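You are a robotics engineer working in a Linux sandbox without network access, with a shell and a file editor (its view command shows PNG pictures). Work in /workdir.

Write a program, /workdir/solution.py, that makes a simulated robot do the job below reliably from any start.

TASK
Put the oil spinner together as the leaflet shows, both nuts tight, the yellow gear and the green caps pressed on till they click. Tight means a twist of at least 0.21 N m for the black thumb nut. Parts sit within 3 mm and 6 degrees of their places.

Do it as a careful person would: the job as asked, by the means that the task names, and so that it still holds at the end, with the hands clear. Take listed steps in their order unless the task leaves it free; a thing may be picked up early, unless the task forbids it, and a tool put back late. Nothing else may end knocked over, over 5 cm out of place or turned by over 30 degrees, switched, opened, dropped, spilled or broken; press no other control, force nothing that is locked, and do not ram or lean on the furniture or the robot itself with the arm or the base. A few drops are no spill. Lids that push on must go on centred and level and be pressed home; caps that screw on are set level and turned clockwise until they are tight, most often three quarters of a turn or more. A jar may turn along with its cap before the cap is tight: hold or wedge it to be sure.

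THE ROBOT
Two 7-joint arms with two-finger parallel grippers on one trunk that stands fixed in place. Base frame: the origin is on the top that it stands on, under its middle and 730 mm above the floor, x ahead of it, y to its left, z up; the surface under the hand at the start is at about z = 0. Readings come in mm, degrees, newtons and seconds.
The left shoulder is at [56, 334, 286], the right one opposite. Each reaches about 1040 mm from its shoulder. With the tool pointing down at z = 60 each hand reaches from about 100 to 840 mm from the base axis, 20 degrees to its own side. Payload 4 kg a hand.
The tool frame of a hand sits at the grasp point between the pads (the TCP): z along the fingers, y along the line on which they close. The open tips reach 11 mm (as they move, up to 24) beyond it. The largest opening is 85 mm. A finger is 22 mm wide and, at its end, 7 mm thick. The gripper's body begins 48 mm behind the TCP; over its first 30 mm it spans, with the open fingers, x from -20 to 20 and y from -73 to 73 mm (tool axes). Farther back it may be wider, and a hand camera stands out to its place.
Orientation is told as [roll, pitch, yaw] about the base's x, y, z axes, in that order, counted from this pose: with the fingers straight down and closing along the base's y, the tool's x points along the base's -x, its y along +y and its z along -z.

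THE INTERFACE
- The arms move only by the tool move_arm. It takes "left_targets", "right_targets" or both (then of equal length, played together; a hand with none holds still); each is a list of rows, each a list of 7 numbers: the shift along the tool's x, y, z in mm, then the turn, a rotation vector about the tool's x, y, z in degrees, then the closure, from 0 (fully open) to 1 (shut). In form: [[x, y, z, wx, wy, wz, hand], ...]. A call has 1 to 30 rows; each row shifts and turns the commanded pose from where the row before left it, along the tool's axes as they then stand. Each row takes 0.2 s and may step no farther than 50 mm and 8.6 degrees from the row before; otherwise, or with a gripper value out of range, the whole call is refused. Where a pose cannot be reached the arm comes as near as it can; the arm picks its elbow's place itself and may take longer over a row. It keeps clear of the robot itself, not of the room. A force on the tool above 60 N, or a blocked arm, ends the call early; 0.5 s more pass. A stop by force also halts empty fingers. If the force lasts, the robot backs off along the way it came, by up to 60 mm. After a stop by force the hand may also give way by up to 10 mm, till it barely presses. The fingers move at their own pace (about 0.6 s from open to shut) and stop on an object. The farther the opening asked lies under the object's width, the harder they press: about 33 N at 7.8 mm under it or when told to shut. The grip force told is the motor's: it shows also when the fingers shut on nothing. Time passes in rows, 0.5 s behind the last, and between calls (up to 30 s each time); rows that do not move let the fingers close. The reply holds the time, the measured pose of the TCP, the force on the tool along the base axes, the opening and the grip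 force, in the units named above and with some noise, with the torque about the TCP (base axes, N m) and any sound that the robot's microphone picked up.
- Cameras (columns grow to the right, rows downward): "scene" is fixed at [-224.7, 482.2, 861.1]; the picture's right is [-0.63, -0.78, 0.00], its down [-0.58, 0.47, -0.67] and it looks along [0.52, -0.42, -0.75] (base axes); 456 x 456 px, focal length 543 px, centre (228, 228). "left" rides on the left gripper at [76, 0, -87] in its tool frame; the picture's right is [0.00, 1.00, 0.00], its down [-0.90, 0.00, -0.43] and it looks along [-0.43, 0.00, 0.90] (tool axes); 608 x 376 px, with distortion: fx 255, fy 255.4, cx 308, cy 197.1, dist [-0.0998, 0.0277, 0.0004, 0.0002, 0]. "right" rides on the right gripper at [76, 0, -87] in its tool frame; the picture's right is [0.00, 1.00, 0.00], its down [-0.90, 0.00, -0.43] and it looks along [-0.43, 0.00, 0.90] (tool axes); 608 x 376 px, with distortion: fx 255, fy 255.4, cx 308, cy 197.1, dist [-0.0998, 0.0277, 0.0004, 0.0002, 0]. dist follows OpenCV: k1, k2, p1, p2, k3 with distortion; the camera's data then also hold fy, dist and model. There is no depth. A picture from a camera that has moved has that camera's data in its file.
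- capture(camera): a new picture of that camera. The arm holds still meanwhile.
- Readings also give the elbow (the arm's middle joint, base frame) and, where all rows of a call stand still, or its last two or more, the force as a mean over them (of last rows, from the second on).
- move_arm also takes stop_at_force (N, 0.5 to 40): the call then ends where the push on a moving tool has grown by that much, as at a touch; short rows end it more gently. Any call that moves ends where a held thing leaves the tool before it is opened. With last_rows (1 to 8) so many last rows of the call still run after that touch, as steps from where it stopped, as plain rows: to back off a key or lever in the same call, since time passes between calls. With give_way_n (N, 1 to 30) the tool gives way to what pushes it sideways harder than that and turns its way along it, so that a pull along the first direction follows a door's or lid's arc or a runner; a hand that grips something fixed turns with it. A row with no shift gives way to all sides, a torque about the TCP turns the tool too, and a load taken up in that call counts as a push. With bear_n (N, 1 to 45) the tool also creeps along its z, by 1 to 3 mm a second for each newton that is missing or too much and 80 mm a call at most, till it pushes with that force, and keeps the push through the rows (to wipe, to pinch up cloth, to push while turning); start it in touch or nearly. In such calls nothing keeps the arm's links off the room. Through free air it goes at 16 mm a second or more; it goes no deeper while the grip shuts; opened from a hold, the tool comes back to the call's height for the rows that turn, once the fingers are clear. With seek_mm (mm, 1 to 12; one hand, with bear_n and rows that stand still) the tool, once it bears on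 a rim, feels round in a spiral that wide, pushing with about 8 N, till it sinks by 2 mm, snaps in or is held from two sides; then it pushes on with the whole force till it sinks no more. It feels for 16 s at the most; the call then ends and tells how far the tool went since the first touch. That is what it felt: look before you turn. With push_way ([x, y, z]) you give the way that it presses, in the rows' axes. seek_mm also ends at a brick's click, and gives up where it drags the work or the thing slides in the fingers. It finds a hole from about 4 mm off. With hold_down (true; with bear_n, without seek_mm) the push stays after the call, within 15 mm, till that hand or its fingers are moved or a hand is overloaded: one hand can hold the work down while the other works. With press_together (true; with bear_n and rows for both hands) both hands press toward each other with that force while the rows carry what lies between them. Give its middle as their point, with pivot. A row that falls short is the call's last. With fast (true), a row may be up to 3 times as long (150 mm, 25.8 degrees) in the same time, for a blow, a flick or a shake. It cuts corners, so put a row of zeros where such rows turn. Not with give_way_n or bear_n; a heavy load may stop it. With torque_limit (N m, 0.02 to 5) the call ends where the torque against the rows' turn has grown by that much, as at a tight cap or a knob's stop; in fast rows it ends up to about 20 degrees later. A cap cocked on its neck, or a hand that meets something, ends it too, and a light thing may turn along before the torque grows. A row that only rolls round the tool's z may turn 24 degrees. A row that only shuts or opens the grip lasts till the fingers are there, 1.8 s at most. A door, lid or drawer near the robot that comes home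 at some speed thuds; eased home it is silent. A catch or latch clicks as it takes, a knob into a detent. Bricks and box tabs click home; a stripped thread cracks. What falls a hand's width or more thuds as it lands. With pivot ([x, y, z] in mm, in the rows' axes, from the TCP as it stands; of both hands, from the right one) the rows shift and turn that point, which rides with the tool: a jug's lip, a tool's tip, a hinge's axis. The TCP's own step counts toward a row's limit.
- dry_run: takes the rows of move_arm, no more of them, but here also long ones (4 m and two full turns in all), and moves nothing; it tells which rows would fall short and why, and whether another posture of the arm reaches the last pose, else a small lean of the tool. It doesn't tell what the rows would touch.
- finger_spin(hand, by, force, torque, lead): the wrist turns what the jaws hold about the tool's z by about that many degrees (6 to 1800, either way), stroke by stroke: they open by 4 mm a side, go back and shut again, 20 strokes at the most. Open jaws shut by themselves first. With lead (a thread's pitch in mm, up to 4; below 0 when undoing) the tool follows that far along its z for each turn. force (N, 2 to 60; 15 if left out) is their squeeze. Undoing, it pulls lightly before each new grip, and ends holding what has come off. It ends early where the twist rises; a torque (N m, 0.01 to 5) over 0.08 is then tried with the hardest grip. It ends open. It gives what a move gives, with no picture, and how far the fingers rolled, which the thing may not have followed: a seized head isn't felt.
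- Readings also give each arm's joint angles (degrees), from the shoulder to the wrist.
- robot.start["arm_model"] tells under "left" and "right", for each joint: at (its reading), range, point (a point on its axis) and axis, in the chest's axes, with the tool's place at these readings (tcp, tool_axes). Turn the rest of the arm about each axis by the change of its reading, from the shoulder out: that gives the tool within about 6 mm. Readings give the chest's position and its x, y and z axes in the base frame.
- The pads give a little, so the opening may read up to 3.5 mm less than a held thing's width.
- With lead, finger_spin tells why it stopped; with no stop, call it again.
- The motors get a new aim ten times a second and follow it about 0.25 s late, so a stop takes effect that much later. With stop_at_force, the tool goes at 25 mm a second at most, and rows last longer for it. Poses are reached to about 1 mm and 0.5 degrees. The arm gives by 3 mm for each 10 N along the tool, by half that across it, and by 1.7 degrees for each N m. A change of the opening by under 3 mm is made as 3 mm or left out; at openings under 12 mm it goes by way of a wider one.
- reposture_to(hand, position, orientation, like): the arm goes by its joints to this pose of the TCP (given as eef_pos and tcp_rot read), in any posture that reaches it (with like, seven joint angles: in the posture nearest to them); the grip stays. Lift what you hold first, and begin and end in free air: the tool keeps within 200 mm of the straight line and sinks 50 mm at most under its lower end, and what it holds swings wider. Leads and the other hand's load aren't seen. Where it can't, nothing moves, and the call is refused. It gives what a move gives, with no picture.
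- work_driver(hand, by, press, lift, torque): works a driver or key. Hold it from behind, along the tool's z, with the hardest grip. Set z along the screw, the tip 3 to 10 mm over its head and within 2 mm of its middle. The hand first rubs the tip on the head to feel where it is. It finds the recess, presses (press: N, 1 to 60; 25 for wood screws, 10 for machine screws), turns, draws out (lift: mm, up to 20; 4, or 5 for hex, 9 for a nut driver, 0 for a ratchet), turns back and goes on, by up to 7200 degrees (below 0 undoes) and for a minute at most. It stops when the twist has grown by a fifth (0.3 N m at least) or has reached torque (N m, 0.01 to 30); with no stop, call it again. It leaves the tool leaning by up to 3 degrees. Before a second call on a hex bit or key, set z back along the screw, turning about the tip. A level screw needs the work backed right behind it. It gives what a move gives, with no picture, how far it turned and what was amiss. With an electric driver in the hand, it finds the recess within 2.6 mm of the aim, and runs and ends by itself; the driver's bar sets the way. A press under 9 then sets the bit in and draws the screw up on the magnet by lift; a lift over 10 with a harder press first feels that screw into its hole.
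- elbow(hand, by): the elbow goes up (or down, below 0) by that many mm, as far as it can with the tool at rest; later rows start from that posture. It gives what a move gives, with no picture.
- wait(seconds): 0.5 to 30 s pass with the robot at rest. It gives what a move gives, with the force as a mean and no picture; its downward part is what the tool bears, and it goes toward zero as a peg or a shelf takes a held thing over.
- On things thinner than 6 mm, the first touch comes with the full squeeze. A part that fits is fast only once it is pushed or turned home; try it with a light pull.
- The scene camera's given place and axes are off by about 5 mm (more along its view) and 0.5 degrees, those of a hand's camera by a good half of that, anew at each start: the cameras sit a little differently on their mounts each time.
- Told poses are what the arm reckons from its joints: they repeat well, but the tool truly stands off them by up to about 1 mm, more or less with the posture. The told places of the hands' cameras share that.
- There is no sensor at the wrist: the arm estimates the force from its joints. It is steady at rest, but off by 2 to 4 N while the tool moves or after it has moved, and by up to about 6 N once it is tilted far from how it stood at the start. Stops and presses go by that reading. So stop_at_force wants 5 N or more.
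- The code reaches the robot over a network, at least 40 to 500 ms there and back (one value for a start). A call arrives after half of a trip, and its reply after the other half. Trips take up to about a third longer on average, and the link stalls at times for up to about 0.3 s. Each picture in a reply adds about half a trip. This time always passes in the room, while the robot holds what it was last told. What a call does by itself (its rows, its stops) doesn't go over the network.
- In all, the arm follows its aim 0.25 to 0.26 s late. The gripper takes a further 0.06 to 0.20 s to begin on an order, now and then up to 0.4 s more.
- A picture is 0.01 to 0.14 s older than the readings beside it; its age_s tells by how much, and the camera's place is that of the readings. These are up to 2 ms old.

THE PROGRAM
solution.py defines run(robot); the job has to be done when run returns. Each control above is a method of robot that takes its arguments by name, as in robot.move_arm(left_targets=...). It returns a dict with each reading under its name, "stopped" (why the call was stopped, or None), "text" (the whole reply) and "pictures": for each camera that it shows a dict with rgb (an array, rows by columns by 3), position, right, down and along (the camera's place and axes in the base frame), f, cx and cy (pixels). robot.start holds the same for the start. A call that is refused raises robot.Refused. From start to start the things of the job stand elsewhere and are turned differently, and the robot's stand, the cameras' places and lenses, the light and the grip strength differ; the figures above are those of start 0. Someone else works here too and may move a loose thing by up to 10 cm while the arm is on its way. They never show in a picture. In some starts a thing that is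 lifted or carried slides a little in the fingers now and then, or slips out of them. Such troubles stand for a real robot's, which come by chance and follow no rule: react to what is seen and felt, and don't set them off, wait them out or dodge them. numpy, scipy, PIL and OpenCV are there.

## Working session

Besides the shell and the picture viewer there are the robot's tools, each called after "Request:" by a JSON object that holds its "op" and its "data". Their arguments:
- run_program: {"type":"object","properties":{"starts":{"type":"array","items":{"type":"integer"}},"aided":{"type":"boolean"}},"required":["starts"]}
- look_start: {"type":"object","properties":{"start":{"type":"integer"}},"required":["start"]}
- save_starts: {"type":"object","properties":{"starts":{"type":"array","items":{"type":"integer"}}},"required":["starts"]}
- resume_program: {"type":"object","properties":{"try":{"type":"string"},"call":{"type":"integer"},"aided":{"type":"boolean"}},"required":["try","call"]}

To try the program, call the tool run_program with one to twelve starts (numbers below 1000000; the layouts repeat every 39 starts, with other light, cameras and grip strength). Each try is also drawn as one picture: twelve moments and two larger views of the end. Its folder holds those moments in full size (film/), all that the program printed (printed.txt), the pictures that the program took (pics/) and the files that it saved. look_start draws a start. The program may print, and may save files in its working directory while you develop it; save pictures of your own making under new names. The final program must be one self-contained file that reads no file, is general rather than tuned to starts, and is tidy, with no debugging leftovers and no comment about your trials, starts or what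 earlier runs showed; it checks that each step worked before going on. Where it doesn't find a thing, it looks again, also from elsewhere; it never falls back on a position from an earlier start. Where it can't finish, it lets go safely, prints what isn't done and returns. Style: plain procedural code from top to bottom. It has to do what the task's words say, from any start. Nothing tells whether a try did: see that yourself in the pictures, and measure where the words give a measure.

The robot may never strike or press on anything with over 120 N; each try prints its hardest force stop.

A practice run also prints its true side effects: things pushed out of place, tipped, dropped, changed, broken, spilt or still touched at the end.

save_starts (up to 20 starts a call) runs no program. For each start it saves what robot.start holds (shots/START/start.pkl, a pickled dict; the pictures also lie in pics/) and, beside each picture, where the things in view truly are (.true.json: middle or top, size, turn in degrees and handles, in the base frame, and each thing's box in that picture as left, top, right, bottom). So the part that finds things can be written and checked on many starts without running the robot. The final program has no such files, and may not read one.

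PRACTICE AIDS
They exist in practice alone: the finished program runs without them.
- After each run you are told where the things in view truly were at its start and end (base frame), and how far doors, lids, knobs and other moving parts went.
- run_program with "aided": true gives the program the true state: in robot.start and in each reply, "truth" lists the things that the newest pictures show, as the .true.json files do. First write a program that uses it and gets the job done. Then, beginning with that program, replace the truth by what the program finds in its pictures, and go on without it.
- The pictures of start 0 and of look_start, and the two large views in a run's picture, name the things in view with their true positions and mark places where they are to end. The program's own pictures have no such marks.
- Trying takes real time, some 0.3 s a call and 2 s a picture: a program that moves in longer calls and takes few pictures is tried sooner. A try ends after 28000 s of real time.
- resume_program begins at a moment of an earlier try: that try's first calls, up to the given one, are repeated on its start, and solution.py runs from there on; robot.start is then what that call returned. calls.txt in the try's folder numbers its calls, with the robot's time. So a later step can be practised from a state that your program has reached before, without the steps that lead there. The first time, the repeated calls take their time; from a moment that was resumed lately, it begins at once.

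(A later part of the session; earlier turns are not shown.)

```bash
cd /workdir && cat src/p2* src/p3*
```

```text
# ---------------------------------------------------------------- pictures, and fitting a part's edges to them

FIXED, FREE = 1e-3, 30.0
ON_LEVEL = np.array([FREE, FREE, FIXED, FIXED, FIXED, FREE])    # how far x, y, z and the three turns may change
MOUNT_SPREAD = np.array([2.5, 2.5, 3.0, 0.4, 0.4, 0.4])


def make_view(camera, picture):
    """A picture with its camera's data; a hand's camera is placed by the hand's reading."""
    image = picture["rgb"].astype(np.float32)
    view = dict(camera=camera, image=cv2.GaussianBlur(image, (0, 0), 0.6), rgb=image,
                told=make_pose(picture["position"], Rotation.from_matrix(
                    np.array([picture["right"], picture["down"], picture["along"]]).T).as_matrix()),
                focal=np.array([picture["f"], picture.get("fy", picture["f"])]),
                centre=np.array([picture["cx"], picture["cy"]]), dist=picture.get("dist", np.zeros(5)))
    if camera in HANDS:
        view.update(tool=tool(camera), opening=opening(camera))
    return view


def look(camera):
    return make_view(camera, command("capture", camera=camera)["pictures"][camera])


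def nudge(change):
    return make_pose(change[:3], Rotation.from_rotvec(change[3:], degrees=True).as_matrix())


def eye_pose(view):
    return view["told"] @ nudge(state[view["camera"]]["mount"]) if view["camera"] in HANDS else view["told"]


def project(view, points):
    """Pixels of points in the base frame; those behind or far beside the camera land outside the picture."""
    eye = eye_pose(view)
    local = (points - eye[:3, 3]) @ eye[:3, :3]
    x, y = np.moveaxis(np.clip(local[..., :2] / np.maximum(local[..., 2:], 1.0), -2.2, 2.2), -1, 0)
    k1, k2, p1, p2, k3 = view["dist"]
    r2 = x * x + y * y
    scale = 1 + r2 * (k1 + r2 * (k2 + r2 * k3))
    bent = np.stack([x * scale + 2 * p1 * x * y + p2 * (r2 + 2 * x * x),
                     y * scale + p1 * (r2 + 2 * y * y) + 2 * p2 * x * y], -1)
    return bent * view["focal"] + view["centre"]


def in_picture(view, pixels, border=2.0):
    size = np.array(view["image"].shape[1::-1])
    return ((pixels >= border) & (pixels <= size - 1 - border)).all(-1)


def sample(image, pixels):
    flat = pixels.reshape(-1, pixels.shape[-2], 2).astype(np.float32)
    values = cv2.remap(image, flat[..., 0], flat[..., 1], cv2.INTER_LINEAR, borderMode=cv2.BORDER_REPLICATE)
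    return values.reshape(pixels.shape[:-1] + image.shape[2:])


def crosses_box(points, eye, low, high):
    """Whether the lines of sight from the points to the eye pass through a box."""
    ray = eye - points
    ray = np.where(abs(ray) < 1e-9, 1e-9, ray)
    a, b = (low - points) / ray, (high - points) / ray
    return np.maximum(np.minimum(a, b).max(-1), 0) < np.minimum(np.maximum(a, b).min(-1), 1)


def hidden_by(solids, pose, points, eye, grow):
    """Which points some solids, grown by so much, hide from the eye."""
    inverse = np.linalg.inv(pose)
    points, eye = carry(inverse, points), carry(inverse, eye)
    hidden = np.zeros(len(points), bool)
    for solid in solids:
        extra = grow - (0.45 * solid["bevel"] if grow < 0 else 0)
        z0, z1 = solid["z0"] - extra, solid["z1"] + extra
        if "half" in solid:
            x, y = np.array(solid["half"]) + extra
            hidden |= crosses_box(points, eye, np.array([-x, -y, z0]), np.array([x, y, z1]))
        elif solid["z1"] > solid["z0"]:
            start, ray = points - [solid["x"], 0, 0], eye - points
            rise = np.where(abs(ray[:, 2]) < 1e-9, 1e-9, ray[:, 2])
            a, b = np.sort(np.clip([(z0 - start[:, 2]) / rise, (z1 - start[:, 2]) / rise], 0, 1), axis=0)
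            nearest = np.clip(-(start * ray)[:, :2].sum(1) / ((ray[:, :2] ** 2).sum(1) + 1e-9), a, b)
            radii = [np.linalg.norm((start + t[:, None] * ray)[:, :2], axis=1) for t in (nearest, a, b)]
            hidden |= (b > a) & (radii[0] < solid["r"] + extra) & (np.maximum(*radii[1:]) > solid["bore"] - extra)
    return hidden


def hidden_by_hand(view, points):
    if "tool" not in view:
        return np.zeros(len(points), bool)
    inverse = np.linalg.inv(view["tool"])
    boxes = hand_blocks(view["opening"])
    boxes = boxes[boxes[:, 1, 0] < 30]
    return crosses_box(carry(inverse, points)[:, None], carry(inverse, eye_pose(view)[:3, 3]),
                       boxes[:, 0] - 1.5, boxes[:, 1] + 1.5).any(1)


def robot_feet():
    return [0 * UP] + [state[hand]["shoulder"] * [1, 1, 0] for hand in HANDS]


def hidden_by_robot(view, points):
    hidden = hidden_by_hand(view, points)
    for foot, height in zip(robot_feet(), (150, 330, 330)):
        hidden |= hidden_by([cylinder(50, 0, height)], make_pose(foot), points, eye_pose(view)[:3, 3], 0)
    return hidden


def edge_points(kind, eye):
    """Points on a part's edges and outline as seen from the eye, in its own frame, and the edges' directions."""
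    edges = []    # points, the normals of the two faces that meet there, the bevel between them
    for solid in SHAPES[kind]:
        z0, z1, bevel = solid["z0"], solid["z1"], solid["bevel"]
        if "half" in solid:
            for axis, sign in ((0, 1), (0, -1), (1, 1), (1, -1)):
                out, along = sign * np.eye(3)[axis], np.eye(3)[1 - axis]
                span = solid["half"][1 - axis] - bevel - 2
                line = out * solid["half"][axis] + np.linspace(-span, span, int(8 + span / 4))[:, None] * along
                edges += [(line + z1 * UP, out, UP, bevel), (line + z0 * UP, out, -UP, 0.0)][:1 + (bevel > 0)]
            continue
        centre = np.array([solid["x"], 0, 0])
        around = np.linspace(0, 2 * np.pi, int(16 + 1.2 * solid["r"]), endpoint=False)
        out = np.stack([np.cos(around), np.sin(around), 0 * around], 1)
        rims = dict(top=(solid["r"], z1, out, UP, bevel), foot=(solid["r"], z0, out, -UP, 0.0),
                    hole=(solid["r"], z1, -out, UP, 0.0), bore=(solid["bore"], z1, -out, UP, 0.0))
        for name in solid["edges"]:
            if name in rims:
                radius, z, *faces = rims[name]
                edges.append((centre + radius * out + z * UP, *faces))
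            elif np.hypot(*(eye - centre)[:2]) > 1.5 * solid["r"]:
                bearing = np.arctan2(*(eye - centre)[1::-1])
                spread = np.arccos(solid["r"] / np.hypot(*(eye - centre)[:2]))
                levels = np.linspace(z0 + 2, z1 - bevel - 2, int(3 + (z1 - z0) / 8))[:, None] * UP
                for angle in (bearing - spread, bearing + spread):
                    normal = np.array([np.cos(angle), np.sin(angle), 0])
                    edges.append((centre + solid["r"] * normal + levels, normal, np.cross(UP, normal), -1.0))
    points, first, second = (np.vstack([np.broadcast_to(edge[i], edge[0].shape) for edge in edges]) for i in range(3))
    bevel = np.concatenate([np.full(len(edge[0]), edge[3]) for edge in edges])
    sight, tangents = unit(eye - points), np.cross(first, second)
    facing = np.stack([(first * sight).sum(1), (second * sight).sum(1)]) > 0
    across = unit(np.cross(tangents, sight))
    across *= np.sign((across * (first + second)).sum(1, keepdims=True))
    points = points + np.maximum(bevel, 0)[:, None] * (across - first - second)
    seen = (bevel < 0) | (facing[0] != facing[1]) | (facing.all(0) & (bevel < 0.5))
    return points[seen], tangents[seen]


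def scan_edges(view, thing, reach):
    """The picture's contrast across each visible edge point of a part, within reach pixels of it."""
    pose, eye = thing["pose"], eye_pose(view)[:3, 3]
    points, tangents = edge_points(thing["kind"], carry(np.linalg.inv(pose), eye))
    points, tangents = carry(pose, points), tangents @ pose[:3, :3].T
    pixels = project(view, points)
    seen = in_picture(view, pixels, 5) & ~hidden_by(SHAPES[thing["kind"]], pose, points, eye, -0.3)
    seen &= ~hidden_by_hand(view, points)
    for near in things:
        if near is not thing and not near["lost"] and seen.any():
            seen &= ~hidden_by(SHAPES[near["kind"]], near["pose"], points + 0.5 * UP, eye, 0.3)
    points, tangents, pixels = points[seen], tangents[seen], pixels[seen]
    if len(points) < 4:
        return None
    slopes = np.stack([project(view, points + 0.1 * axis) - pixels for axis in np.eye(3)], -1) / 0.1
    along = unit((slopes @ tangents[..., None])[..., 0])
    across = along[:, ::-1] * [1, -1]
    offsets = np.arange(-reach - 0.5, reach + 0.6, 0.5)
    lines = pixels[:, None] + offsets[:, None] * across[:, None]
    colours = np.mean([sample(view["image"], lines + side * along[:, None]) for side in (-1.5, 0, 1.5)], 0)
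    contrast = np.linalg.norm(colours[:, 2:] - colours[:, :-2], axis=-1)
    relative = contrast / (np.linalg.norm(colours[:, 1:-1], axis=-1) + 40)
    pull = (across[:, None] @ slopes)[:, 0]
    per_degree = np.radians(1.0)
    lens = eye_pose(view)[:3, :3]
    return dict(offsets=offsets[1:-1], contrast=contrast, strength=relative / (relative + 0.05), pixels=pixels,
                by_part=np.hstack([pull, per_degree * np.cross(points - pose[:3, 3], pull)]),
                by_mount=-np.hstack([pull @ lens, per_degree * np.cross(points - eye, pull) @ lens]))


def move_thing(thing, change):
    pose = thing["pose"]
    thing["pose"] = make_pose(pose[:3, 3] + change[:3], nudge(change)[:3, :3] @ pose[:3, :3])


def search_fit(views, thing, within, axes=np.eye(3)[:2]):
    """Shifts a part along two axes, and turns it if it is long, to where its edges meet most contrast."""
    scans = [scan for scan in (scan_edges(view, thing, int(2.4 * within) + 2) for view in views) if scan]
    if not scans:
        return
    steps = np.linspace(-within, within, 2 * int(min(within * 1.5, 16)) + 1)
    turns = np.linspace(-within, within, 11) / 4 if thing["kind"] in ("base", "bridge") else [0.0]
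    a, b, spin = (grid.reshape(-1, 1) for grid in np.meshgrid(steps, steps, turns))
    changes = np.hstack([a * axes[0] + b * axes[1], 0 * spin, 0 * spin, spin]).astype(np.float32)
    score = 0
    for scan in scans:
        some = slice(None, None, 1 + len(scan["pixels"]) // 120)
        strength = scan["strength"][some]
        index = np.round((changes @ scan["by_part"][some].T.astype(np.float32) - scan["offsets"][0]) * 2).astype(int)
        score = score + strength[np.arange(len(strength)), np.clip(index, 0, strength.shape[1] - 1)].sum(1)
    move_thing(thing, changes[np.argmax(score * (1 - 0.05 * np.hypot(a, b)[:, 0] / within))].astype(float))


def nearest_edges(scan, width):
    """For each edge point: how many pixels away the likeliest edge lies, and how clear it is."""
    contrast, offsets = scan["contrast"], scan["offsets"]
    peaks = (contrast[:, 1:-1] >= contrast[:, :-2]) & (contrast[:, 1:-1] > contrast[:, 2:])
    merit = peaks * scan["strength"][:, 1:-1] * np.exp(-0.5 * (offsets[1:-1] / width) ** 2)
    index, rows = merit.argmax(1) + 1, np.arange(len(contrast))
    left, middle, right = (contrast[rows, index + k] for k in (-1, 0, 1))
    fine = np.clip(0.5 * (right - left) / np.maximum(2 * middle - left - right, 1e-6), -1, 1)
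    return offsets[index] + 0.5 * fine, scan["strength"][rows, index] * peaks.any(1)


def refine_fit(views, group, spread=ON_LEVEL, axes=np.eye(3), hand=None, widths=(2.5, 1.5, 1.0, 1.0)):
    """Least squares of the parts' poses, and of the hand's camera mount if a hand is named.

    The spread tells how far a part may shift along and turn about the axes. Each part gets its support:
    about 0.6 where clear edges lie all along its outline, 0.2 on bare table.
    """
    total = np.zeros(6 * len(group) + 6)
    both = np.kron(np.eye(2), axes)
    prior = block_diag(*[both / np.square(spread) @ both.T] * len(group),
                       np.diag((MOUNT_SPREAD if hand else np.full(6, FIXED)) ** -2.0))
    for width in widths:
        rows, misses, weights = [np.zeros((0, len(total)))], [np.zeros(0)], [np.zeros(0)]
        for number, thing in enumerate(group):
            supports = [np.zeros(0)]
            for view in views:
                scan = scan_edges(view, thing, int(2 * width) + 1)
                if scan:
                    miss, clear = nearest_edges(scan, width)
                    row = np.zeros((len(miss), len(total)))
                    row[:, 6 * number:6 * number + 6], row[:, -6:] = scan["by_part"], scan["by_mount"]
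                    rows.append(row), misses.append(miss), weights.append(clear ** 2)
                    supports.append(clear * np.exp(-0.5 * (miss / 1.2) ** 2))
            supports = np.concatenate(supports)
            thing["support"] = float(supports.sum() / max(len(supports), 12))
        rows, misses, weights = np.vstack(rows), np.concatenate(misses), np.concatenate(weights)
        total[-6:] = state[hand]["mount"] if hand else 0
        change = np.zeros(len(total))
        for _ in range(4):
            robust = weights / (1 + ((misses - rows @ change) / (0.5 * width)) ** 2)
            change = np.linalg.solve(rows.T * robust @ rows + prior, rows.T @ (robust * misses) - prior @ total)
        total += change
        for number, thing in enumerate(group):
            move_thing(thing, change[6 * number:6 * number + 6])
        if hand:
            state[hand]["mount"] = total[-6:].copy()


# ---------------------------------------------------------------- finding parts in pictures

# Colours as logarithms relative to the table's: lightness, red over green, green over blue; then their spreads.
COLOURS = dict(
    table=((-0.03, 0.0, 0.0), (0.33, 0.06, 0.085)), blue=((0.3, -0.62, -0.38), (0.6, 0.22, 0.14)),
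    red=((0.1, 0.48, -0.04), (0.4, 0.18, 0.15)), orange=((0.4, 0.2, 0.36), (0.4, 0.16, 0.24)),
    yellow=((0.3, -0.09, 0.6), (0.5, 0.15, 0.42)), green=((0.15, -0.66, 0.3), (0.5, 0.26, 0.24)),
    black=((-0.45, -0.21, -0.17), (0.55, 0.08, 0.11)), white=((0.8, -0.22, -0.16), (0.42, 0.09, 0.11)),
    steel=((0.4, -0.22, -0.19), (0.9, 0.09, 0.13)))

# How a part looks from above: its colour, the height of that face, its half length and half width or its radii.
FACES = dict(base=("blue", 14, 138, 54), bridge=("blue", 12, 137, 16), lid=("white", 9, 72, 18),
             basket=("steel", 46, 55, 0), tub=("steel", 74, 70, 0), pad=("red", 10, 28, 11),
             crank=("orange", 12, 32, 0), white=("white", 12, 18, 4), bush=("yellow", 9, 11, 4),
             yellow=("yellow", 14, 11, 0), nut=("black", 14, 14, 0), cap=("green", 12, 8, 0))
LONG = ("base", "bridge")


def tints(logs):
    return logs @ np.array([[1 / 3, 1, 0], [1 / 3, -1, 1], [1 / 3, 0, -1]], np.float32)


def table_colour(view):
    """The commonest colour, as logarithms, where a picture shows known table or the table before the shoulders."""
    points = map_points(0, 5)
    known = state["table"][2::5, 2::5].copy()
    for hand in HANDS:
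        known |= np.linalg.norm(points - ready_pose(hand, 0)[:3, 3] * [0.7, 1, 0], axis=-1) < 190
    points = points[known & in_picture(view, project(view, points))]
    points = points[~hidden_by_robot(view, points)]
    if len(points) < 50:
        return np.log([115.0, 95.0, 80.0])
    logs = np.log(sample(view["image"], project(view, points)[None])[0] + 8)
    colour = np.median(logs[tints(logs)[:, 1] >= np.percentile(tints(logs)[:, 1], 40)], 0)
    for _ in range(4):
        weight = np.exp(-0.5 * ((tints(logs - colour) / [0.35, 0.07, 0.07]) ** 2).sum(1))
        colour = weight @ logs / weight.sum()
    return colour


def relative_tints(view):
    """A picture's tints relative to the table's nearby, which is followed through the changing light."""
    whole = tints(np.log(view["image"] + 8))
    small = cv2.resize(whole, None, fx=0.25, fy=0.25, interpolation=cv2.INTER_AREA)
    mean = field = tints(table_colour(view)).astype(np.float32)
    for _ in range(8):
        table = (((small - field) / [0.4, 0.055, 0.08]) ** 2).sum(-1) < 2.3
        table = cv2.erode(table.astype(np.float32), np.ones((3, 3)))[..., None]
        field = (cv2.GaussianBlur(small * table, (0, 0), 6) + 0.002 * mean) / (
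            cv2.GaussianBlur(table, (0, 0), 6)[..., None] + 0.002)
    return whole - cv2.resize(field, whole.shape[1::-1])


def likeness(view, colour):
    """For each pixel, from 0 to 1, how well it matches a colour."""
    if "tints" not in view:
        view["tints"] = relative_tints(view)
    if colour not in view:
        middle, spread = COLOURS[colour]
        view[colour] = (1 / (1 + (((view["tints"] - middle) / spread) ** 2).sum(-1) ** 3 / 12)).astype(np.float32)
        if colour != "table":
            view[colour] *= 1 - likeness(view, "table")
    return view[colour]


def map_points(z, step=1):
    """The middles of the map's cells, or of blocks of them, at a height."""
    x, y = (low + CELL * (np.arange(size // step) * step + (step - 1) / 2) for low, size in zip(MAP_LOW, MAP_SIZE))
    return np.stack(np.broadcast_arrays(x[:, None], y, z), -1)


def from_above(view, colour, z):
    """A picture's likeness to a colour, laid on the map at a height, and how well each cell is seen."""
    points, eye = map_points(z, 5), eye_pose(view)[:3, 3]
    pixels = project(view, points)
    slant = np.linalg.norm(points[..., :2] - eye[:2], axis=-1) / (eye[2] - z)
    seen = in_picture(view, pixels, 6) & (slant < 1.5)
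    seen[seen] = ~hidden_by_robot(view, points[seen])
    weight = cv2.erode(seen.astype(np.float32), np.ones((3, 3))) * np.exp(-(slant / 0.7) ** 2).astype(np.float32)
    return sample(likeness(view, colour), cv2.resize(pixels, MAP_SIZE[::-1])), cv2.resize(weight, MAP_SIZE[::-1])


def colour_map(views, colour, z):
    layers = np.array([from_above(view, colour, z) for view in views])
    return (layers[:, 0] * layers[:, 1]).sum(0) / (layers[:, 1].sum(0) + 0.002)


def templates(kind, yaw, cell):
    """Averaging kernels for a part's face and for a band around it."""
    _, _, outer, second = FACES[kind]
    span = np.arange(-int((outer + 22) / cell), int((outer + 22) / cell) + 1) * cell
    x, y = np.tensordot(turn("z", -yaw)[:2, :2], np.meshgrid(span, span, indexing="ij"), 1)
    out = np.maximum(abs(x) - outer, abs(y) - second) if kind in LONG else np.hypot(x, y) - outer
    face = (out < 0) & (kind in LONG or np.hypot(x, y) >= second)
    return [mask.astype(np.float32) / mask.sum() for mask in (face, (out > 3) & (out < 13))]


def candidates(views, kind, floor, allowed):
    """The few poses on a floor where the pictures' colours suit a part best, each with its match from 0 to 1."""
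    colour, height = FACES[kind][:2]
    step = 2 if kind in LONG else 1
    own, table = (colour_map(views, name, floor + height)[::step, ::step] for name in (colour, "table"))
    around = (1 - own) * (0.25 + 0.75 * table) if floor == 0 else 1 - own
    yaws = range(0, 180, 4) if kind in LONG else [0]
    scores = np.array([cv2.filter2D(own, -1, face) * cv2.filter2D(around, -1, band)
                       for face, band in (templates(kind, yaw, CELL * step) for yaw in yaws)])
    best, found = scores.max(0) * allowed[::step, ::step], []
    while len(found) < 3 and best.max() > 0.12:
        i, j = np.unravel_index(best.argmax(), best.shape)
        x, y = MAP_LOW + CELL * step * np.array([i, j])
        found.append((float(best[i, j]), level_pose(x, y, floor, yaws[scores[:, i, j].argmax()])))
        cv2.circle(best, (int(j), int(i)), int((FACES[kind][2] + 10) / CELL / step), 0, -1)
    return found


def colour_at(views, colour, pose, points):
    """How well points of a part match a colour, on average over the pictures that show them."""
    points, values = carry(pose, points), [0.0]
    for view in views:
        pixels = project(view, points)
        seen = in_picture(view, pixels) & ~hidden_by_hand(view, points)
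        values += list(sample(likeness(view, colour), pixels[None])[0, seen])
    return sum(values) / max(len(values) - 1, 1)


def orient(views, thing):
    """Turns a part that is not round so that its spindle, axles or handle lie where the pictures show them."""
    colour, marks = dict(
        base=("blue", [(SPINDLE_X + x, y, z) for x, y, z in ((0, 0, 40), (5, 0, 40), (-5, 0, 40), (0, 0, 30))]),
        bridge=("blue", [(x + aside, 0, z) for x, z in ((SPINDLE_X, 12), (CRANK_X, 15)) for aside in (-2, 0, 2)]),
        crank=("black", [(HANDLE_X, 0, z) for z in (15, 22, 30, 38)]))[thing["kind"]]
    poses = [thing["pose"] @ level_pose(0, 0, 0, yaw) for yaw in (range(0, 360, 6) if colour == "black" else (0, 180))]
    match = np.array([colour_at(views, colour, pose, marks) for pose in poses])
    if colour == "black":
        match = -sum(np.roll(match, shift) for shift in range(-2, 3))
    thing["pose"] = poses[match.argmin()]


def steepest(views, pose, count=3):
    """The pictures that show a place most nearly from above."""
    point = pose[:3, 3][None] + 10 * UP
    views = [view for view in views if in_picture(view, project(view, point), 12)[0] and not hidden_by_hand(view, point)[0]]
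    return sorted(views, key=lambda view: apart(eye_pose(view), pose))[:count]


def shows_hole(view, pose):
    """From 0 to 1, how dark a small part's middle is: that tells the bush from the gear of the same colour."""
    spots = carry(pose, [(0, 0, 11), (7, 0, 11), (-7, 0, 11), (0, 7, 11), (0, -7, 11)])
    middle, *ring = np.log(sample(view["image"], project(view, spots)[None])[0, :, 0] + 8)
    return float(np.clip((np.mean(ring) - middle) / 0.3, 0, 1))


def confirm(views, kind, pose):
    """Fits a part's edges near a pose, in each picture by itself; gives the mean support and pose."""
    fits = []
    for view in steepest(views, pose):
        thing = dict(kind=kind, pose=pose)
        search_fit([view], thing, 8)
        refine_fit([view], [thing])
        if kind in TURNED:
            orient([view], thing)
            refine_fit([view], [thing])
        if kind in ("bush", "yellow"):
            thing["support"] *= 1 - 0.5 * abs(shows_hole(view, thing["pose"]) - (kind == "bush"))
        fits.append(thing)
    fits = sorted(fits, key=lambda fit: -fit["support"])[:2]
    if not fits:
        return 0.0, pose
    return np.mean([fit["support"] for fit in fits]), make_pose(
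        np.mean([fit["pose"][:3, 3] for fit in fits], 0), fits[0]["pose"][:3, :3])


def under_robot():
    mask = np.zeros(MAP_SIZE, np.uint8)
    for foot in robot_feet():
        cv2.circle(mask, [int(index) for index in cells(foot)[::-1]], int(62 / CELL), 1, -1)
    return mask > 0


def floors():
    """The table and the parts' wide flat tops: each height, with the cells where another part's middle may lie."""
    heights = np.where((state["clutter"] < WALL) & ~under_robot(), 0, -1).astype(np.float32)
    for thing in things:
        if not (the("base") if thing["step"] else thing)["lost"]:
            draw_part(heights, thing["kind"], thing["pose"])
    found = []
    for floor in np.unique(heights[heights >= 0]):
        flat = cv2.erode((heights == floor).astype(np.uint8), disc(4))
        _, labels, stats, _ = cv2.connectedComponentsWithStats(flat)
        wide = (stats[:, cv2.CC_STAT_AREA] * CELL ** 2 > 1200)[labels] & (flat > 0)
        if wide.any():
            found.append((float(floor), wide))
    return found


def best_match(views, kind, places):
    """The score, from 0 to 1, and the pose of the likeliest place for a part on some floors."""
    best = 0.0, None
    for floor, allowed in places:
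        for match, pose in candidates(views, kind, floor, allowed):
            if match > best[0]:
                support, pose = confirm(views, kind, pose)
                score = match * np.clip((support - 0.25) / 0.35, 0, 1) * allowed[cells(pose[:3, 3])]
                best = (score, pose) if score > best[0] else best
    return best


def table_outline(bare):
    """The cells within the outline of the larger patches of bare table, and of the hands' ready places."""
    _, labels, stats, _ = cv2.connectedComponentsWithStats(bare.astype(np.uint8))
    areas = stats[:, cv2.CC_STAT_AREA] * (np.arange(len(stats)) > 0)
    room = (areas > 0.25 * areas.max())[labels].astype(np.uint8)
    for hand in HANDS:
        cv2.circle(room, [int(index) for index in cells(ready_pose(hand, 0)[:3, 3])[::-1]], int(140 / CELL), 1, -1)
    return cv2.erode(cv2.fillConvexPoly(room, cv2.convexHull(cv2.findNonZero(room)), 1), disc(8)) > 0


def map_clutter(views):
    """Marks the bare table. What else stands on it counts as higher the wider it is; all beyond it as a wall."""
    points = map_points(0, 5)
    votes, seen, ever_bare = np.zeros(MAP_SIZE, np.float32), np.zeros(MAP_SIZE, np.float32), np.zeros(MAP_SIZE, bool)
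    for view in views:
        if "bare" not in view:
            match, view["weight"] = from_above(view, "table", 0)
            bare = cv2.morphologyEx((match > 0.5).astype(np.uint8), cv2.MORPH_CLOSE, disc(2))
            view["bare"] = (cv2.morphologyEx(bare, cv2.MORPH_OPEN, disc(8)) > 0) & (view["weight"] > 0.015)
        behind = np.zeros(points.shape[:2], np.uint8)
        for thing in things:
            near = (view["weight"][2::5, 2::5] > 0) & (np.linalg.norm(points - thing["pose"][:3, 3], axis=-1) < 330)
            behind[near] |= hidden_by(SHAPES[thing["kind"]], thing["pose"], points[near], eye_pose(view)[:3, 3], 12)
        behind = np.kron(behind, np.ones((5, 5), np.uint8)) > 0
        votes += view["weight"] * np.select([view["bare"], behind], [1.0, 0.01], -0.6)
        seen += view["weight"]
        ever_bare |= view["bare"]
    other_things = ((votes <= 0) | (seen < 0.015)) & ~under_robot()
    other_things = cv2.morphologyEx(other_things.astype(np.uint8), cv2.MORPH_OPEN, disc(6))
    inside = cv2.distanceTransform(other_things, cv2.DIST_L2, 5) * CELL
    room = table_outline(ever_bare & (votes > 0))
    state["clutter"] = np.select([~room, inside > 0], [WALL, np.minimum(60 + 1.8 * inside, 270)]).astype(np.float32)
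    state["table"] = room & (inside == 0) & ~under_robot()
```

```bash
cd /workdir && cat src/p4* src/p5*
```

```text
# ---------------------------------------------------------------- choosing the hand, the hold and the place

GRIPS = {    # the width between the pads, and the height of the finger tips over the part's underside
    "pad": (56, 1.5), "tub": (3, 52), "bush": (22, 1.5), "basket": (8, 70), "lid": (32, 12), "bridge": (32, 1.5),
    "nut": (30, 4), "yellow": (22, 3), "white": (34, 1.5), "crank": (62, 1.5), "cap": (16, 4)}
TUB_WALL, HOVER = 69.3, 50.0
ALL_TURNS = tuple(range(0, 360, 15))


def open_width(kind):
    return GRIPS[kind][0] + (20 if kind in ("tub", "basket") else 14)


def holds(kind, tilts):
    """The ways to hold a part: a price, and the part's pose in the tool frame."""
    width, tip = GRIPS[kind]
    offsets = dict(tub=[(0, TUB_WALL), (0, -TUB_WALL)], bridge=[(x, 0) for x in (0, -30, 30, -60, 60, -85, 85)])
    yaws = dict(bridge=(0, 180), crank=(0, 180, 30, -30, 150, -150, 55, -55, 125, -125))
    for tilt, (x, y), yaw in product(tilts, offsets.get(kind, [(0, 0)]), yaws.get(kind, [0])):
        axes = tool_axes(yaw, tilt)
        tips = np.array([x, y, tip + 11 * abs(np.sin(np.radians(tilt)))])
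        price = abs(tilt) / 2.5 + abs(x) / 6 + abs(np.sin(np.radians(yaw)))
        yield price, np.linalg.inv(make_pose(tips - finger_reach(width) * axes[:, 2], axes))


def rate_tools(hand, tools, width, rise, room):
    """The cost of tool poses that are entered from so far above: for crowding and for a strained arm."""
    points, cost = hand_points(width), np.full(len(tools), np.inf)
    good = reachable(hand, tools, points) & reachable(hand, shifted(tools, z=rise), points)
    if good.any():
        joints = postures(hand, tools[good])[0]
        strain = abs(joints[:, 6]) / 200 + np.maximum(0, abs(joints[:, 3] - 85) - 50) / 8
        cost[good] = crowding(tools[good], points, room) + strain + state["whim"] * state["dice"].random(good.sum())
    return cost


def view_pose(hand, point, yaw, aside=51.0):
    """The tool pose, nearest to a yaw, that puts the camera so far aside of a point and lets it see what is under it."""
    yaws, heights = yaw + np.array(ALL_TURNS), height_map()
    tools = np.array([make_pose(point + (aside - 76) * tool_axes(a)[:, 0], tool_axes(a)) for a in yaws])
    cost = rate_tools(hand, tools, 85, 0, margins(heights)) + abs(wrap(yaws - yaw)) / 12
    for index in np.argsort(cost)[:min(np.isfinite(cost).sum(), 6)]:
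        if gets_to(hand, tools[index], hand_points(85), heights):
            return tools[index]
    return None


def rate_hold(hand, kind, pose, in_hand, rise, room):
    """The cost of holding a part so at a pose, and that pose; a round part is turned to suit the hand."""
    poses = np.array([pose @ level_pose(0, 0, 0, yaw) for yaw in ([0] if kind in TURNED else ALL_TURNS)])
    cost = rate_tools(hand, poses @ np.linalg.inv(in_hand), open_width(kind), rise, room)
    return cost.min(), poses[cost.argmin()]


def rate_seat(hand, step, in_hand, room):
    return rate_hold(hand, step["kind"], seat_pose(step), in_hand, step["top"] - step["seat"] + 10, room)


def ways_to_take(kind, pose, tilts, room):
    """All ways to take a part from where it lies, the cheapest first: cost, hand, hold, the part's pose."""
    ways = []
    for hand, (price, in_hand) in product(HANDS, list(holds(kind, tilts))):
        cost, turned = rate_hold(hand, kind, pose, in_hand, HOVER, room)
        if np.isfinite(cost):
            ways.append((cost + price + 0.7 * state[hand]["parked"], hand, in_hand, turned))
    return sorted(ways, key=lambda way: way[0])


def way_is_open(hand, kind, pose, in_hand, rise, room):
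    """Whether there is a route between the hand's ready place and a part held so far above a pose."""
    points = np.vstack([hand_points(open_width(kind)), carry(in_hand, part_points(kind))])
    return gets_to(hand, shifted(pose, z=rise) @ np.linalg.inv(in_hand), points, room[-1][0])


def way_to_seat(step, pose, room, seat_room):
    """The cheapest way for one hand to take a part from a pose to its seat; its cost is infinite if there is none."""
    kind, best = step["kind"], (np.inf, None, None, None)
    tilts = (0,) if kind in ("bridge", "nut") + PRESSED else (0, 8, -8)
    for cost, hand, in_hand, turned in ways_to_take(kind, pose, tilts, room):
        if cost < best[0]:
            at_seat, seat = rate_seat(hand, step, in_hand, seat_room)
            total = cost + at_seat / 2 + max(0, apart(seat, make_pose(state[hand]["shoulder"])) - 620) / 12
            if (total < best[0] and way_is_open(hand, kind, turned, in_hand, 30, room)
                    and way_is_open(hand, kind, seat, in_hand, step["top"] - step["seat"] + 8, seat_room)):
                best = total, hand, in_hand, turned
    return best


def free_spots(thing, heights):
    """Poses on the bare table where a part has room, the nearest and roomiest first."""
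    blocked = np.maximum(heights, np.where(state["table"], 0, 5)).astype(np.float32)
    clearance = cv2.distanceTransform((blocked == 0).astype(np.uint8), cv2.DIST_L2, 5) * CELL
    spots = np.argwhere(clearance[::12, ::12] > 30) * 12 * CELL + MAP_LOW
    yaws = range(0, 360, 30) if thing["kind"] in TURNED else [0]
    poses = np.array([level_pose(x, y, 0, yaw) for (x, y), yaw in product(spots, yaws)]).reshape(-1, 4, 4)
    outline = part_points(thing["kind"])[::3] * [1, 1, 0] + 0.5 * UP
    cost = 3 * crowding(poses, outline, margins(cv2.dilate(blocked, disc(8))))
    cost += np.linalg.norm(poses[:, :2, 3] - thing["pose"][:2, 3], axis=1) / 150
    cost += 60 / clearance[cells(poses[:, :3, 3])]
    return poses[np.argsort(cost)[:np.isfinite(cost).sum()]]


def way_to_spot(thing, step, ways):
    """One of the ways to hold a part, and a free spot where it can be set down so and be taken well later."""
    heights = height_map(thing, len(STEPS))
    room, best, tried = margins(heights), (np.inf, None, None), 0
    seat_room = margins(height_map(thing, STEPS.index(step)))
    takers = [hand for hand in HANDS
              if any(np.isfinite(rate_seat(hand, step, in_hand, seat_room)[0])
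                     for _, in_hand in holds(thing["kind"], (0, 8, -8)))]
    for spot in free_spots(thing, heights):
        reach = {hand: np.linalg.norm(spot[:2, 3] - state[hand]["shoulder"][:2]) for hand in HANDS}
        if not any(280 < reach[hand] < 680 for hand in takers or HANDS):
            continue
        for way in ways[:12]:
            put, pose = rate_hold(way[1], thing["kind"], spot, way[2], HOVER, room)
            if np.isfinite(put) and way_is_open(way[1], thing["kind"], pose, way[2], 25, room):
                total = way[0] - ways[0][0] + put + min(way_to_seat(step, spot, room, seat_room)[0], 50) + 0.1 * tried
                best = (total, way, pose) if total < best[0] else best
                tried += 1
                break
        if best[0] < 5 + 0.3 * tried or tried > 30:
            break
    if best[1] is None:
        raise Trouble(f"there is no free spot for the {NAMES[thing['kind']]}")
    return best[1:]


# ---------------------------------------------------------------- measuring with the hand that works

IN_HAND = np.array([1.5, 0.4, 2.5, 0.2, 2.0, 0.2])    # how far a held part may have slid and turned, in tool axes
CLEAR = 0.36                                          # the least support of a part that is really there


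def lose(thing):
    thing["lost"] = True
    raise Trouble(f"the {NAMES[thing['kind']]} is not where it was")


def nearest_hands(pose):
    """The hands in the order in which they suit a place: the nearer first, and rather the one that is at work."""
    return sorted(HANDS, key=lambda hand: apart(pose, make_pose(state[hand]["shoulder"])) + 200 * state[hand]["parked"])


def views_from(hand, poses):
    views = []
    for pose in poses:
        if pose is not None:
            travel(hand, pose)
            set_fingers(hand, 85)
            views.append(look(hand))
    return views


def calibrate(hand):
    """Finds how the hand's camera really sits, from views round one of the long parts."""
    if state[hand]["calibrated"]:
        return
    for thing in (the("bridge"), the("base")):
        top = carry(thing["pose"], [0, 0, 38 if thing["kind"] == "bridge" else 100])
        poses = [view_pose(hand, top + height * UP, yaw) for yaw, height in ((0, 110), (120, 110), (240, 110), (60, 230))]
        if sum(pose is not None for pose in poses) >= 3:
            before, mount = thing["pose"], state[hand]["mount"]
            views = views_from(hand, poses)
            search_fit(views, thing, 6)
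            refine_fit(views, [thing], hand=hand, widths=(6, 6, 4, 3, 2, 1.5, 1, 1))
            if thing["support"] < CLEAR:
                thing["pose"], state[hand]["mount"] = before, mount
                lose(the("base") if thing["step"] else thing)
            break
    state[hand]["calibrated"] = True


def place_thing(thing, pose):
    """Gives a part a new pose; what is mounted on it moves along."""
    move = pose @ np.linalg.inv(thing["pose"])
    for part in things:
        if part is thing or part["step"] and thing["kind"] in ("base", part["step"]["on"]):
            part["pose"] = move @ part["pose"]


def measure(views, thing, within):
    """Fits a standing part to new pictures."""
    before = thing["pose"]
    search_fit(views, thing, within)
    refine_fit(views, [thing])
    found, thing["pose"] = thing["pose"], before
    if thing["support"] < CLEAR:
        lose(the("base") if thing["step"] else thing)
    place_thing(thing, found)


def inspect(hand, x):
    """Measures the spinner from both of its sides, at a place along it; by the other hand if this one can't."""
    base = the("base")
    point = carry(base["pose"], [np.clip(x, -70, 70), 0, 215])
    for looker in (hand, other(hand)):
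        poses = [view_pose(looker, point, yaw_of(base["pose"]) + side) for side in (90, -90)]
        poses = [pose for pose in poses if pose is not None]
        if poses:
            break
    else:
        raise Trouble("no hand can look at the spinner")
    calibrate(looker)
    poses.sort(key=lambda pose: abs(round_shoulder(looker, pose)[3] - wrist_roll(looker)))
    views = views_from(looker, poses)
    measure(views, base, 5)
    if the("bridge")["step"]:
        measure(views, the("bridge"), 2)
    state["inspected by"] = hand
    return views


def on_peg(views, thing, step):
    """Whether the pictures show a part on its peg; if so, it gets its pose there, at home or still above."""
    seat, kind, fits = seat_pose(step), step["kind"], []
    colour, height, radius = ("black", 26, 16) if kind == "lid" else FACES[kind][:3]
    face = [turn("z", angle) @ [0.7 * min(radius, 30), 0, height] for angle in range(0, 360, 30)]
    before = thing["pose"]
    for above in (0, 6, 12):
        thing["pose"] = level_pose(*seat[:2, 3], step["seat"] + above, yaw_of(before if kind == "crank" else seat))
        refine_fit(views, [thing], np.array([2, 2, 3, FIXED, FIXED, 5]))
        coloured = colour_at(views, colour, thing["pose"], face) > 0.32
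        if coloured and thing["support"] > CLEAR and apart(thing["pose"], seat) < 2.8:
            fits.append((thing["support"] - 0.005 * above, thing["pose"]))
    thing["pose"] = before
    if fits:
        pose = max(fits, key=lambda fit: fit[0])[1]
        height = pose[2, 3] if pose[2, 3] > step["seat"] + 4 else step["seat"]
        thing["pose"] = level_pose(*seat[:2, 3], height, yaw_of(pose))
    return bool(fits)


# ---------------------------------------------------------------- taking and setting down

def holding(hand):
    """Whether the fingers press on something as wide as the held part."""
    width = GRIPS[state["held"]["kind"]][0]
    return max(width - 7.5, 1.5) < opening(hand) < width + 3.5 and state["reading"][hand + "_grasp_force"] > 6


def held_pose(hand):
    return tool(hand) @ state["held"]["in_hand"]


def check_hold(hand, view):
    """Checks that the part still sits in the fingers as it was taken; a slide is allowed for."""
    thing = state["held"]
    thing["pose"] = held_pose(hand)
    if not holding(hand):
        raise Trouble(f"the {NAMES[thing['kind']]} has slipped from the fingers")
    fits, axes = [], tool(hand)[:3, :3]
    for slide in (0, 4, 8):
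        thing["pose"] = make_pose(slide * axes[:, 2]) @ held_pose(hand)
        refine_fit([view], [thing], IN_HAND, axes, widths=(4, 2.5, 1.5, 1, 1))
        fits.append((thing["support"] - 0.005 * slide, thing["pose"]))
    support, thing["pose"] = max(fits, key=lambda fit: fit[0])
    if support < CLEAR - 0.05:
        raise Trouble(f"the {NAMES[thing['kind']]} has shifted in the fingers")
    if np.linalg.norm(thing["pose"][:3, 3] - held_pose(hand)[:3, 3]) > 3:
        thing["in_hand"] = np.linalg.inv(tool(hand)) @ thing["pose"]


def lower(hand, depth, step=1.5, force=6):
    """Goes straight down by a depth, or till something pushes back with a force; tells whether it did."""
    rows = rows_through(tool(hand), [shifted(tool(hand), z=-depth)], step)
    return bool(send_rows(hand, rows, stop_at_force=force)["stopped"])


def rise(hand, height, step=10.0):
    follow(hand, [shifted(tool(hand), z=height)], step)


def take(thing, way):
    _, hand, in_hand, thing["pose"] = way
    width = GRIPS[thing["kind"]][0]
    above = shifted(thing["pose"] @ np.linalg.inv(in_hand), z=HOVER)
    roomy = crowding(above[None], hand_points(85), margins(height_map()))[0] < 5
    wake(hand, round_shoulder(hand, above)[3])
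    if not roomy:
        set_fingers(hand, open_width(thing["kind"]))
    travel(hand, above)
    if roomy:
        set_fingers(hand, 85)
    measure([look(hand)], thing, 6)
    grasp = thing["pose"] @ np.linalg.inv(in_hand)
    set_fingers(hand, open_width(thing["kind"]))
    settle(hand, shifted(grasp, z=HOVER))
    if lower(hand, HOVER - 3, 5.0, 12):
        lose(thing)
    settle(hand, grasp)
    set_fingers(hand, max(width - 9, 0))
    thing["in_hand"] = in_hand.copy()
    thing["in_hand"][[0, 2], 3] = (np.linalg.inv(tool(hand)) @ thing["pose"])[[0, 2], 3]
    state["held"] = thing
    if not holding(hand):
        let_go(hand)
        lose(thing)
    rise(hand, 30)
    check_hold(hand, look(hand))


def let_go(hand):
    thing = state["held"]
    thing["pose"] = held_pose(hand)
    set_fingers(hand, max(GRIPS[thing["kind"]][0], opening(hand)) + 12)
    state["held"] = None
    rise(hand, 25)


def set_down(hand, pose):
    thing = state["held"]
    travel(hand, shifted(pose @ np.linalg.inv(thing["in_hand"]), z=25))
    lower(hand, 35, 2.0)
    let_go(hand)
    thing["pose"] = level_pose(*thing["pose"][:2, 3], 0, yaw_of(thing["pose"]))


def move_aside(thing, step, room):
    """Takes a part to a free spot from where it can go straight to its seat."""
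    ways = ways_to_take(thing["kind"], thing["pose"], (0, 10, -10, 20, -20, 30, -30, 40, -40), room)
    ways = [way for way in ways[:16] if way_is_open(way[1], thing["kind"], way[3], way[2], 30, room)]
    if not ways:
        raise Trouble(f"no hand can take the {NAMES[thing['kind']]}")
    way, spot = way_to_spot(thing, step, ways)
    calibrate(way[1])
    take(thing, way)
    set_down(way[1], spot)


# ---------------------------------------------------------------- putting on

def bring_over(hand, step):
    """Carries the held part to just above its peg, and looks whether both are still as they were."""
    thing = state["held"]
    cost, pose = rate_seat(hand, step, thing["in_hand"], margins(height_map(thing)))
    if not np.isfinite(cost):
        raise Trouble(f"the {hand} hand has no room at the {NAMES[thing['kind']]}'s seat")
    over = shifted(pose, z=step["top"] - step["seat"] + 8)
    travel(hand, over @ np.linalg.inv(thing["in_hand"]))
    view = look(hand)
    check_hold(hand, view)
    base, before = the("base"), the("base")["pose"]
    refine_fit([view], [base], np.array([1, 1, FIXED, FIXED, FIXED, 0.3]))
    base["pose"] = before
    if base["support"] < CLEAR - 0.05:
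        lose(base)
    settle(hand, over @ np.linalg.inv(thing["in_hand"]))


def slide_on(hand, step, deep, enough):
    """Lowers the held part over its peg, feeling for the hole till it is so deep; it must get deep enough."""
    for force, seek in ((6, False), (10, True), (10, True), (10, False)):
        lower(hand, held_pose(hand)[2, 3] - step["seat"] + 5, 1.5, force)
        if seek and held_pose(hand)[2, 3] > deep:
            send_rows(hand, [[0] * 6] * 2, bear_n=10, seek_mm=4, push_way=(-UP @ tool(hand)[:3, :3]).tolist())
        if not holding(hand):
            raise Trouble(f"the {NAMES[step['kind']]} has slipped from the fingers")
        if held_pose(hand)[2, 3] < (enough if seek else deep):
            return
    raise Trouble(f"the {NAMES[step['kind']]} does not go over its peg")


def screw_down(hand, thing, step):
    """Turns the nut between the fingers down its stud till it is tight."""
    over = tool(hand)[2, 3] - thing["pose"][2, 3]
    for _ in range(6):
        told = command("finger_spin", hand=hand, by=1800, force=20, torque=NUT_TWIST, lead=NUT_PITCH)["text"]
        thing["pose"][2, 3] = tool(hand)[2, 3] - over
        if "stopped:" in told or thing["pose"][2, 3] < step["seat"] - 9:
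            break
    thing["fast"] = "rose to the torque" in told or "too hard" in told
    set_fingers(hand, open_width("nut"))
    rise(hand, 25)


def put_on(thing, step):
    """Fetches a part, sets it on its peg and makes it fast if it is of that kind; tells which hand did so."""
    for _ in range(3):
        room, seat_room = margins(height_map(thing)), margins(height_map(thing, STEPS.index(step)))
        way = way_to_seat(step, thing["pose"], room, seat_room)
        if np.isfinite(way[0]) and (step["kind"] != "bridge" or abs(way[2][0, 3]) < 40):
            break
        move_aside(thing, step, room)
    else:
        raise Trouble(f"no hand can bring the {NAMES[step['kind']]} to its seat")
    hand, thing["fast"] = way[1], False
    calibrate(hand)
    if state["inspected by"] != hand:
        inspect(hand, step["x"])
    take(thing, way)
    bring_over(hand, step)
    if step["kind"] == "nut":
        slide_on(hand, step, step["top"] - 5, step["top"] - 5)
        thing["pose"], state["held"] = held_pose(hand), None
        screw_down(hand, thing, step)
    elif step["kind"] in PRESSED:
        state["heard"] = ""
        slide_on(hand, step, step["top"] - 5, step["top"] - 4)
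        lower(hand, 16, 1.0, PRESS)
        thing["fast"] = "snap" in state["heard"] or "click" in state["heard"]
        let_go(hand)
    else:
        slide_on(hand, step, step["seat"] + 3, step["seat"] + 9)
        let_go(hand)
    return hand


def make_fast(thing, step):
    """Tightens a nut, or presses a part home with the finger tips, that already sits on its peg."""
    ways = ways_to_take(thing["kind"], thing["pose"], (0,), margins(height_map(thing)))
    if not ways:
        raise Trouble(f"no hand gets at the {NAMES[thing['kind']]}")
    _, hand, in_hand, pose = ways[0]
    above = shifted(pose @ np.linalg.inv(in_hand), z=HOVER)
    wake(hand, round_shoulder(hand, above)[3])
    set_fingers(hand, open_width("nut") if step["kind"] == "nut" else 0)
    travel(hand, above)
    settle(hand, above)
    if step["kind"] != "nut":
        thing["fast"] = lower(hand, HOVER, 1.0, PRESS)
        rise(hand, 25)
    elif not lower(hand, HOVER - 1, 3.0, 12):
        screw_down(hand, thing, step)
    return hand


def do_step(step):
    """Does what is left to do of a step, and checks it."""
    thing = next(thing for thing in things if thing["kind"] == step["kind"] and not thing["step"])
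    to_fasten = step["kind"] in PRESSED + ("nut",)
    if apart(thing["pose"], seat_pose(step)) > 3 or (thing["pose"][2, 3] != step["seat"] and not to_fasten):
        hand = put_on(thing, step)
    elif to_fasten:
        hand = make_fast(thing, step)
    else:
        hand = nearest_hands(thing["pose"])[0]
    if not on_peg(inspect(hand, step["x"]), thing, step):
        lose(thing)
    if thing["pose"][2, 3] != step["seat"] or (to_fasten and not thing["fast"]):
        raise Trouble(f"the {NAMES[step['kind']]} is not home")
    thing["step"] = step


def clear_base():
    """Moves away the parts that the tub and lid would overhang."""
    for step in STEPS[2:]:
        for thing in things:
            if thing["kind"] == step["kind"] and apart(thing["pose"], seat_pose(STEPS[0])) < 200:
                later = margins(height_map(thing, STEPS.index(step)))
                now = margins(height_map(thing))
                costs = [[*(way[0] for way in ways_to_take(thing["kind"], thing["pose"], (0, 15, -15), room)), 99][0]
                         for room in (now, later)]
                if costs[1] > costs[0] + 4.5:
                    move_aside(thing, step, now)


def recover(step):
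    """Brings the hand that worked back into free air, with its part set down on the table."""
    state["inspected by"] = None
    for hand in HANDS:
        thing = state["held"]
        if state[hand]["parked"]:
            continue
        if thing and holding(hand):
            thing["pose"] = held_pose(hand)
            set_down(hand, way_to_spot(thing, step, [(0, hand, thing["in_hand"], None)])[1])
        elif thing:
            let_go(hand)
            thing.update(pose=level_pose(*thing["pose"][:2, 3], 0, yaw_of(thing["pose"])), lost=True)
        elif tool(hand)[2, 3] < 200:
            set_fingers(hand, max(state[hand]["opening"], opening(hand) + 8))
            rise(hand, 50)
```

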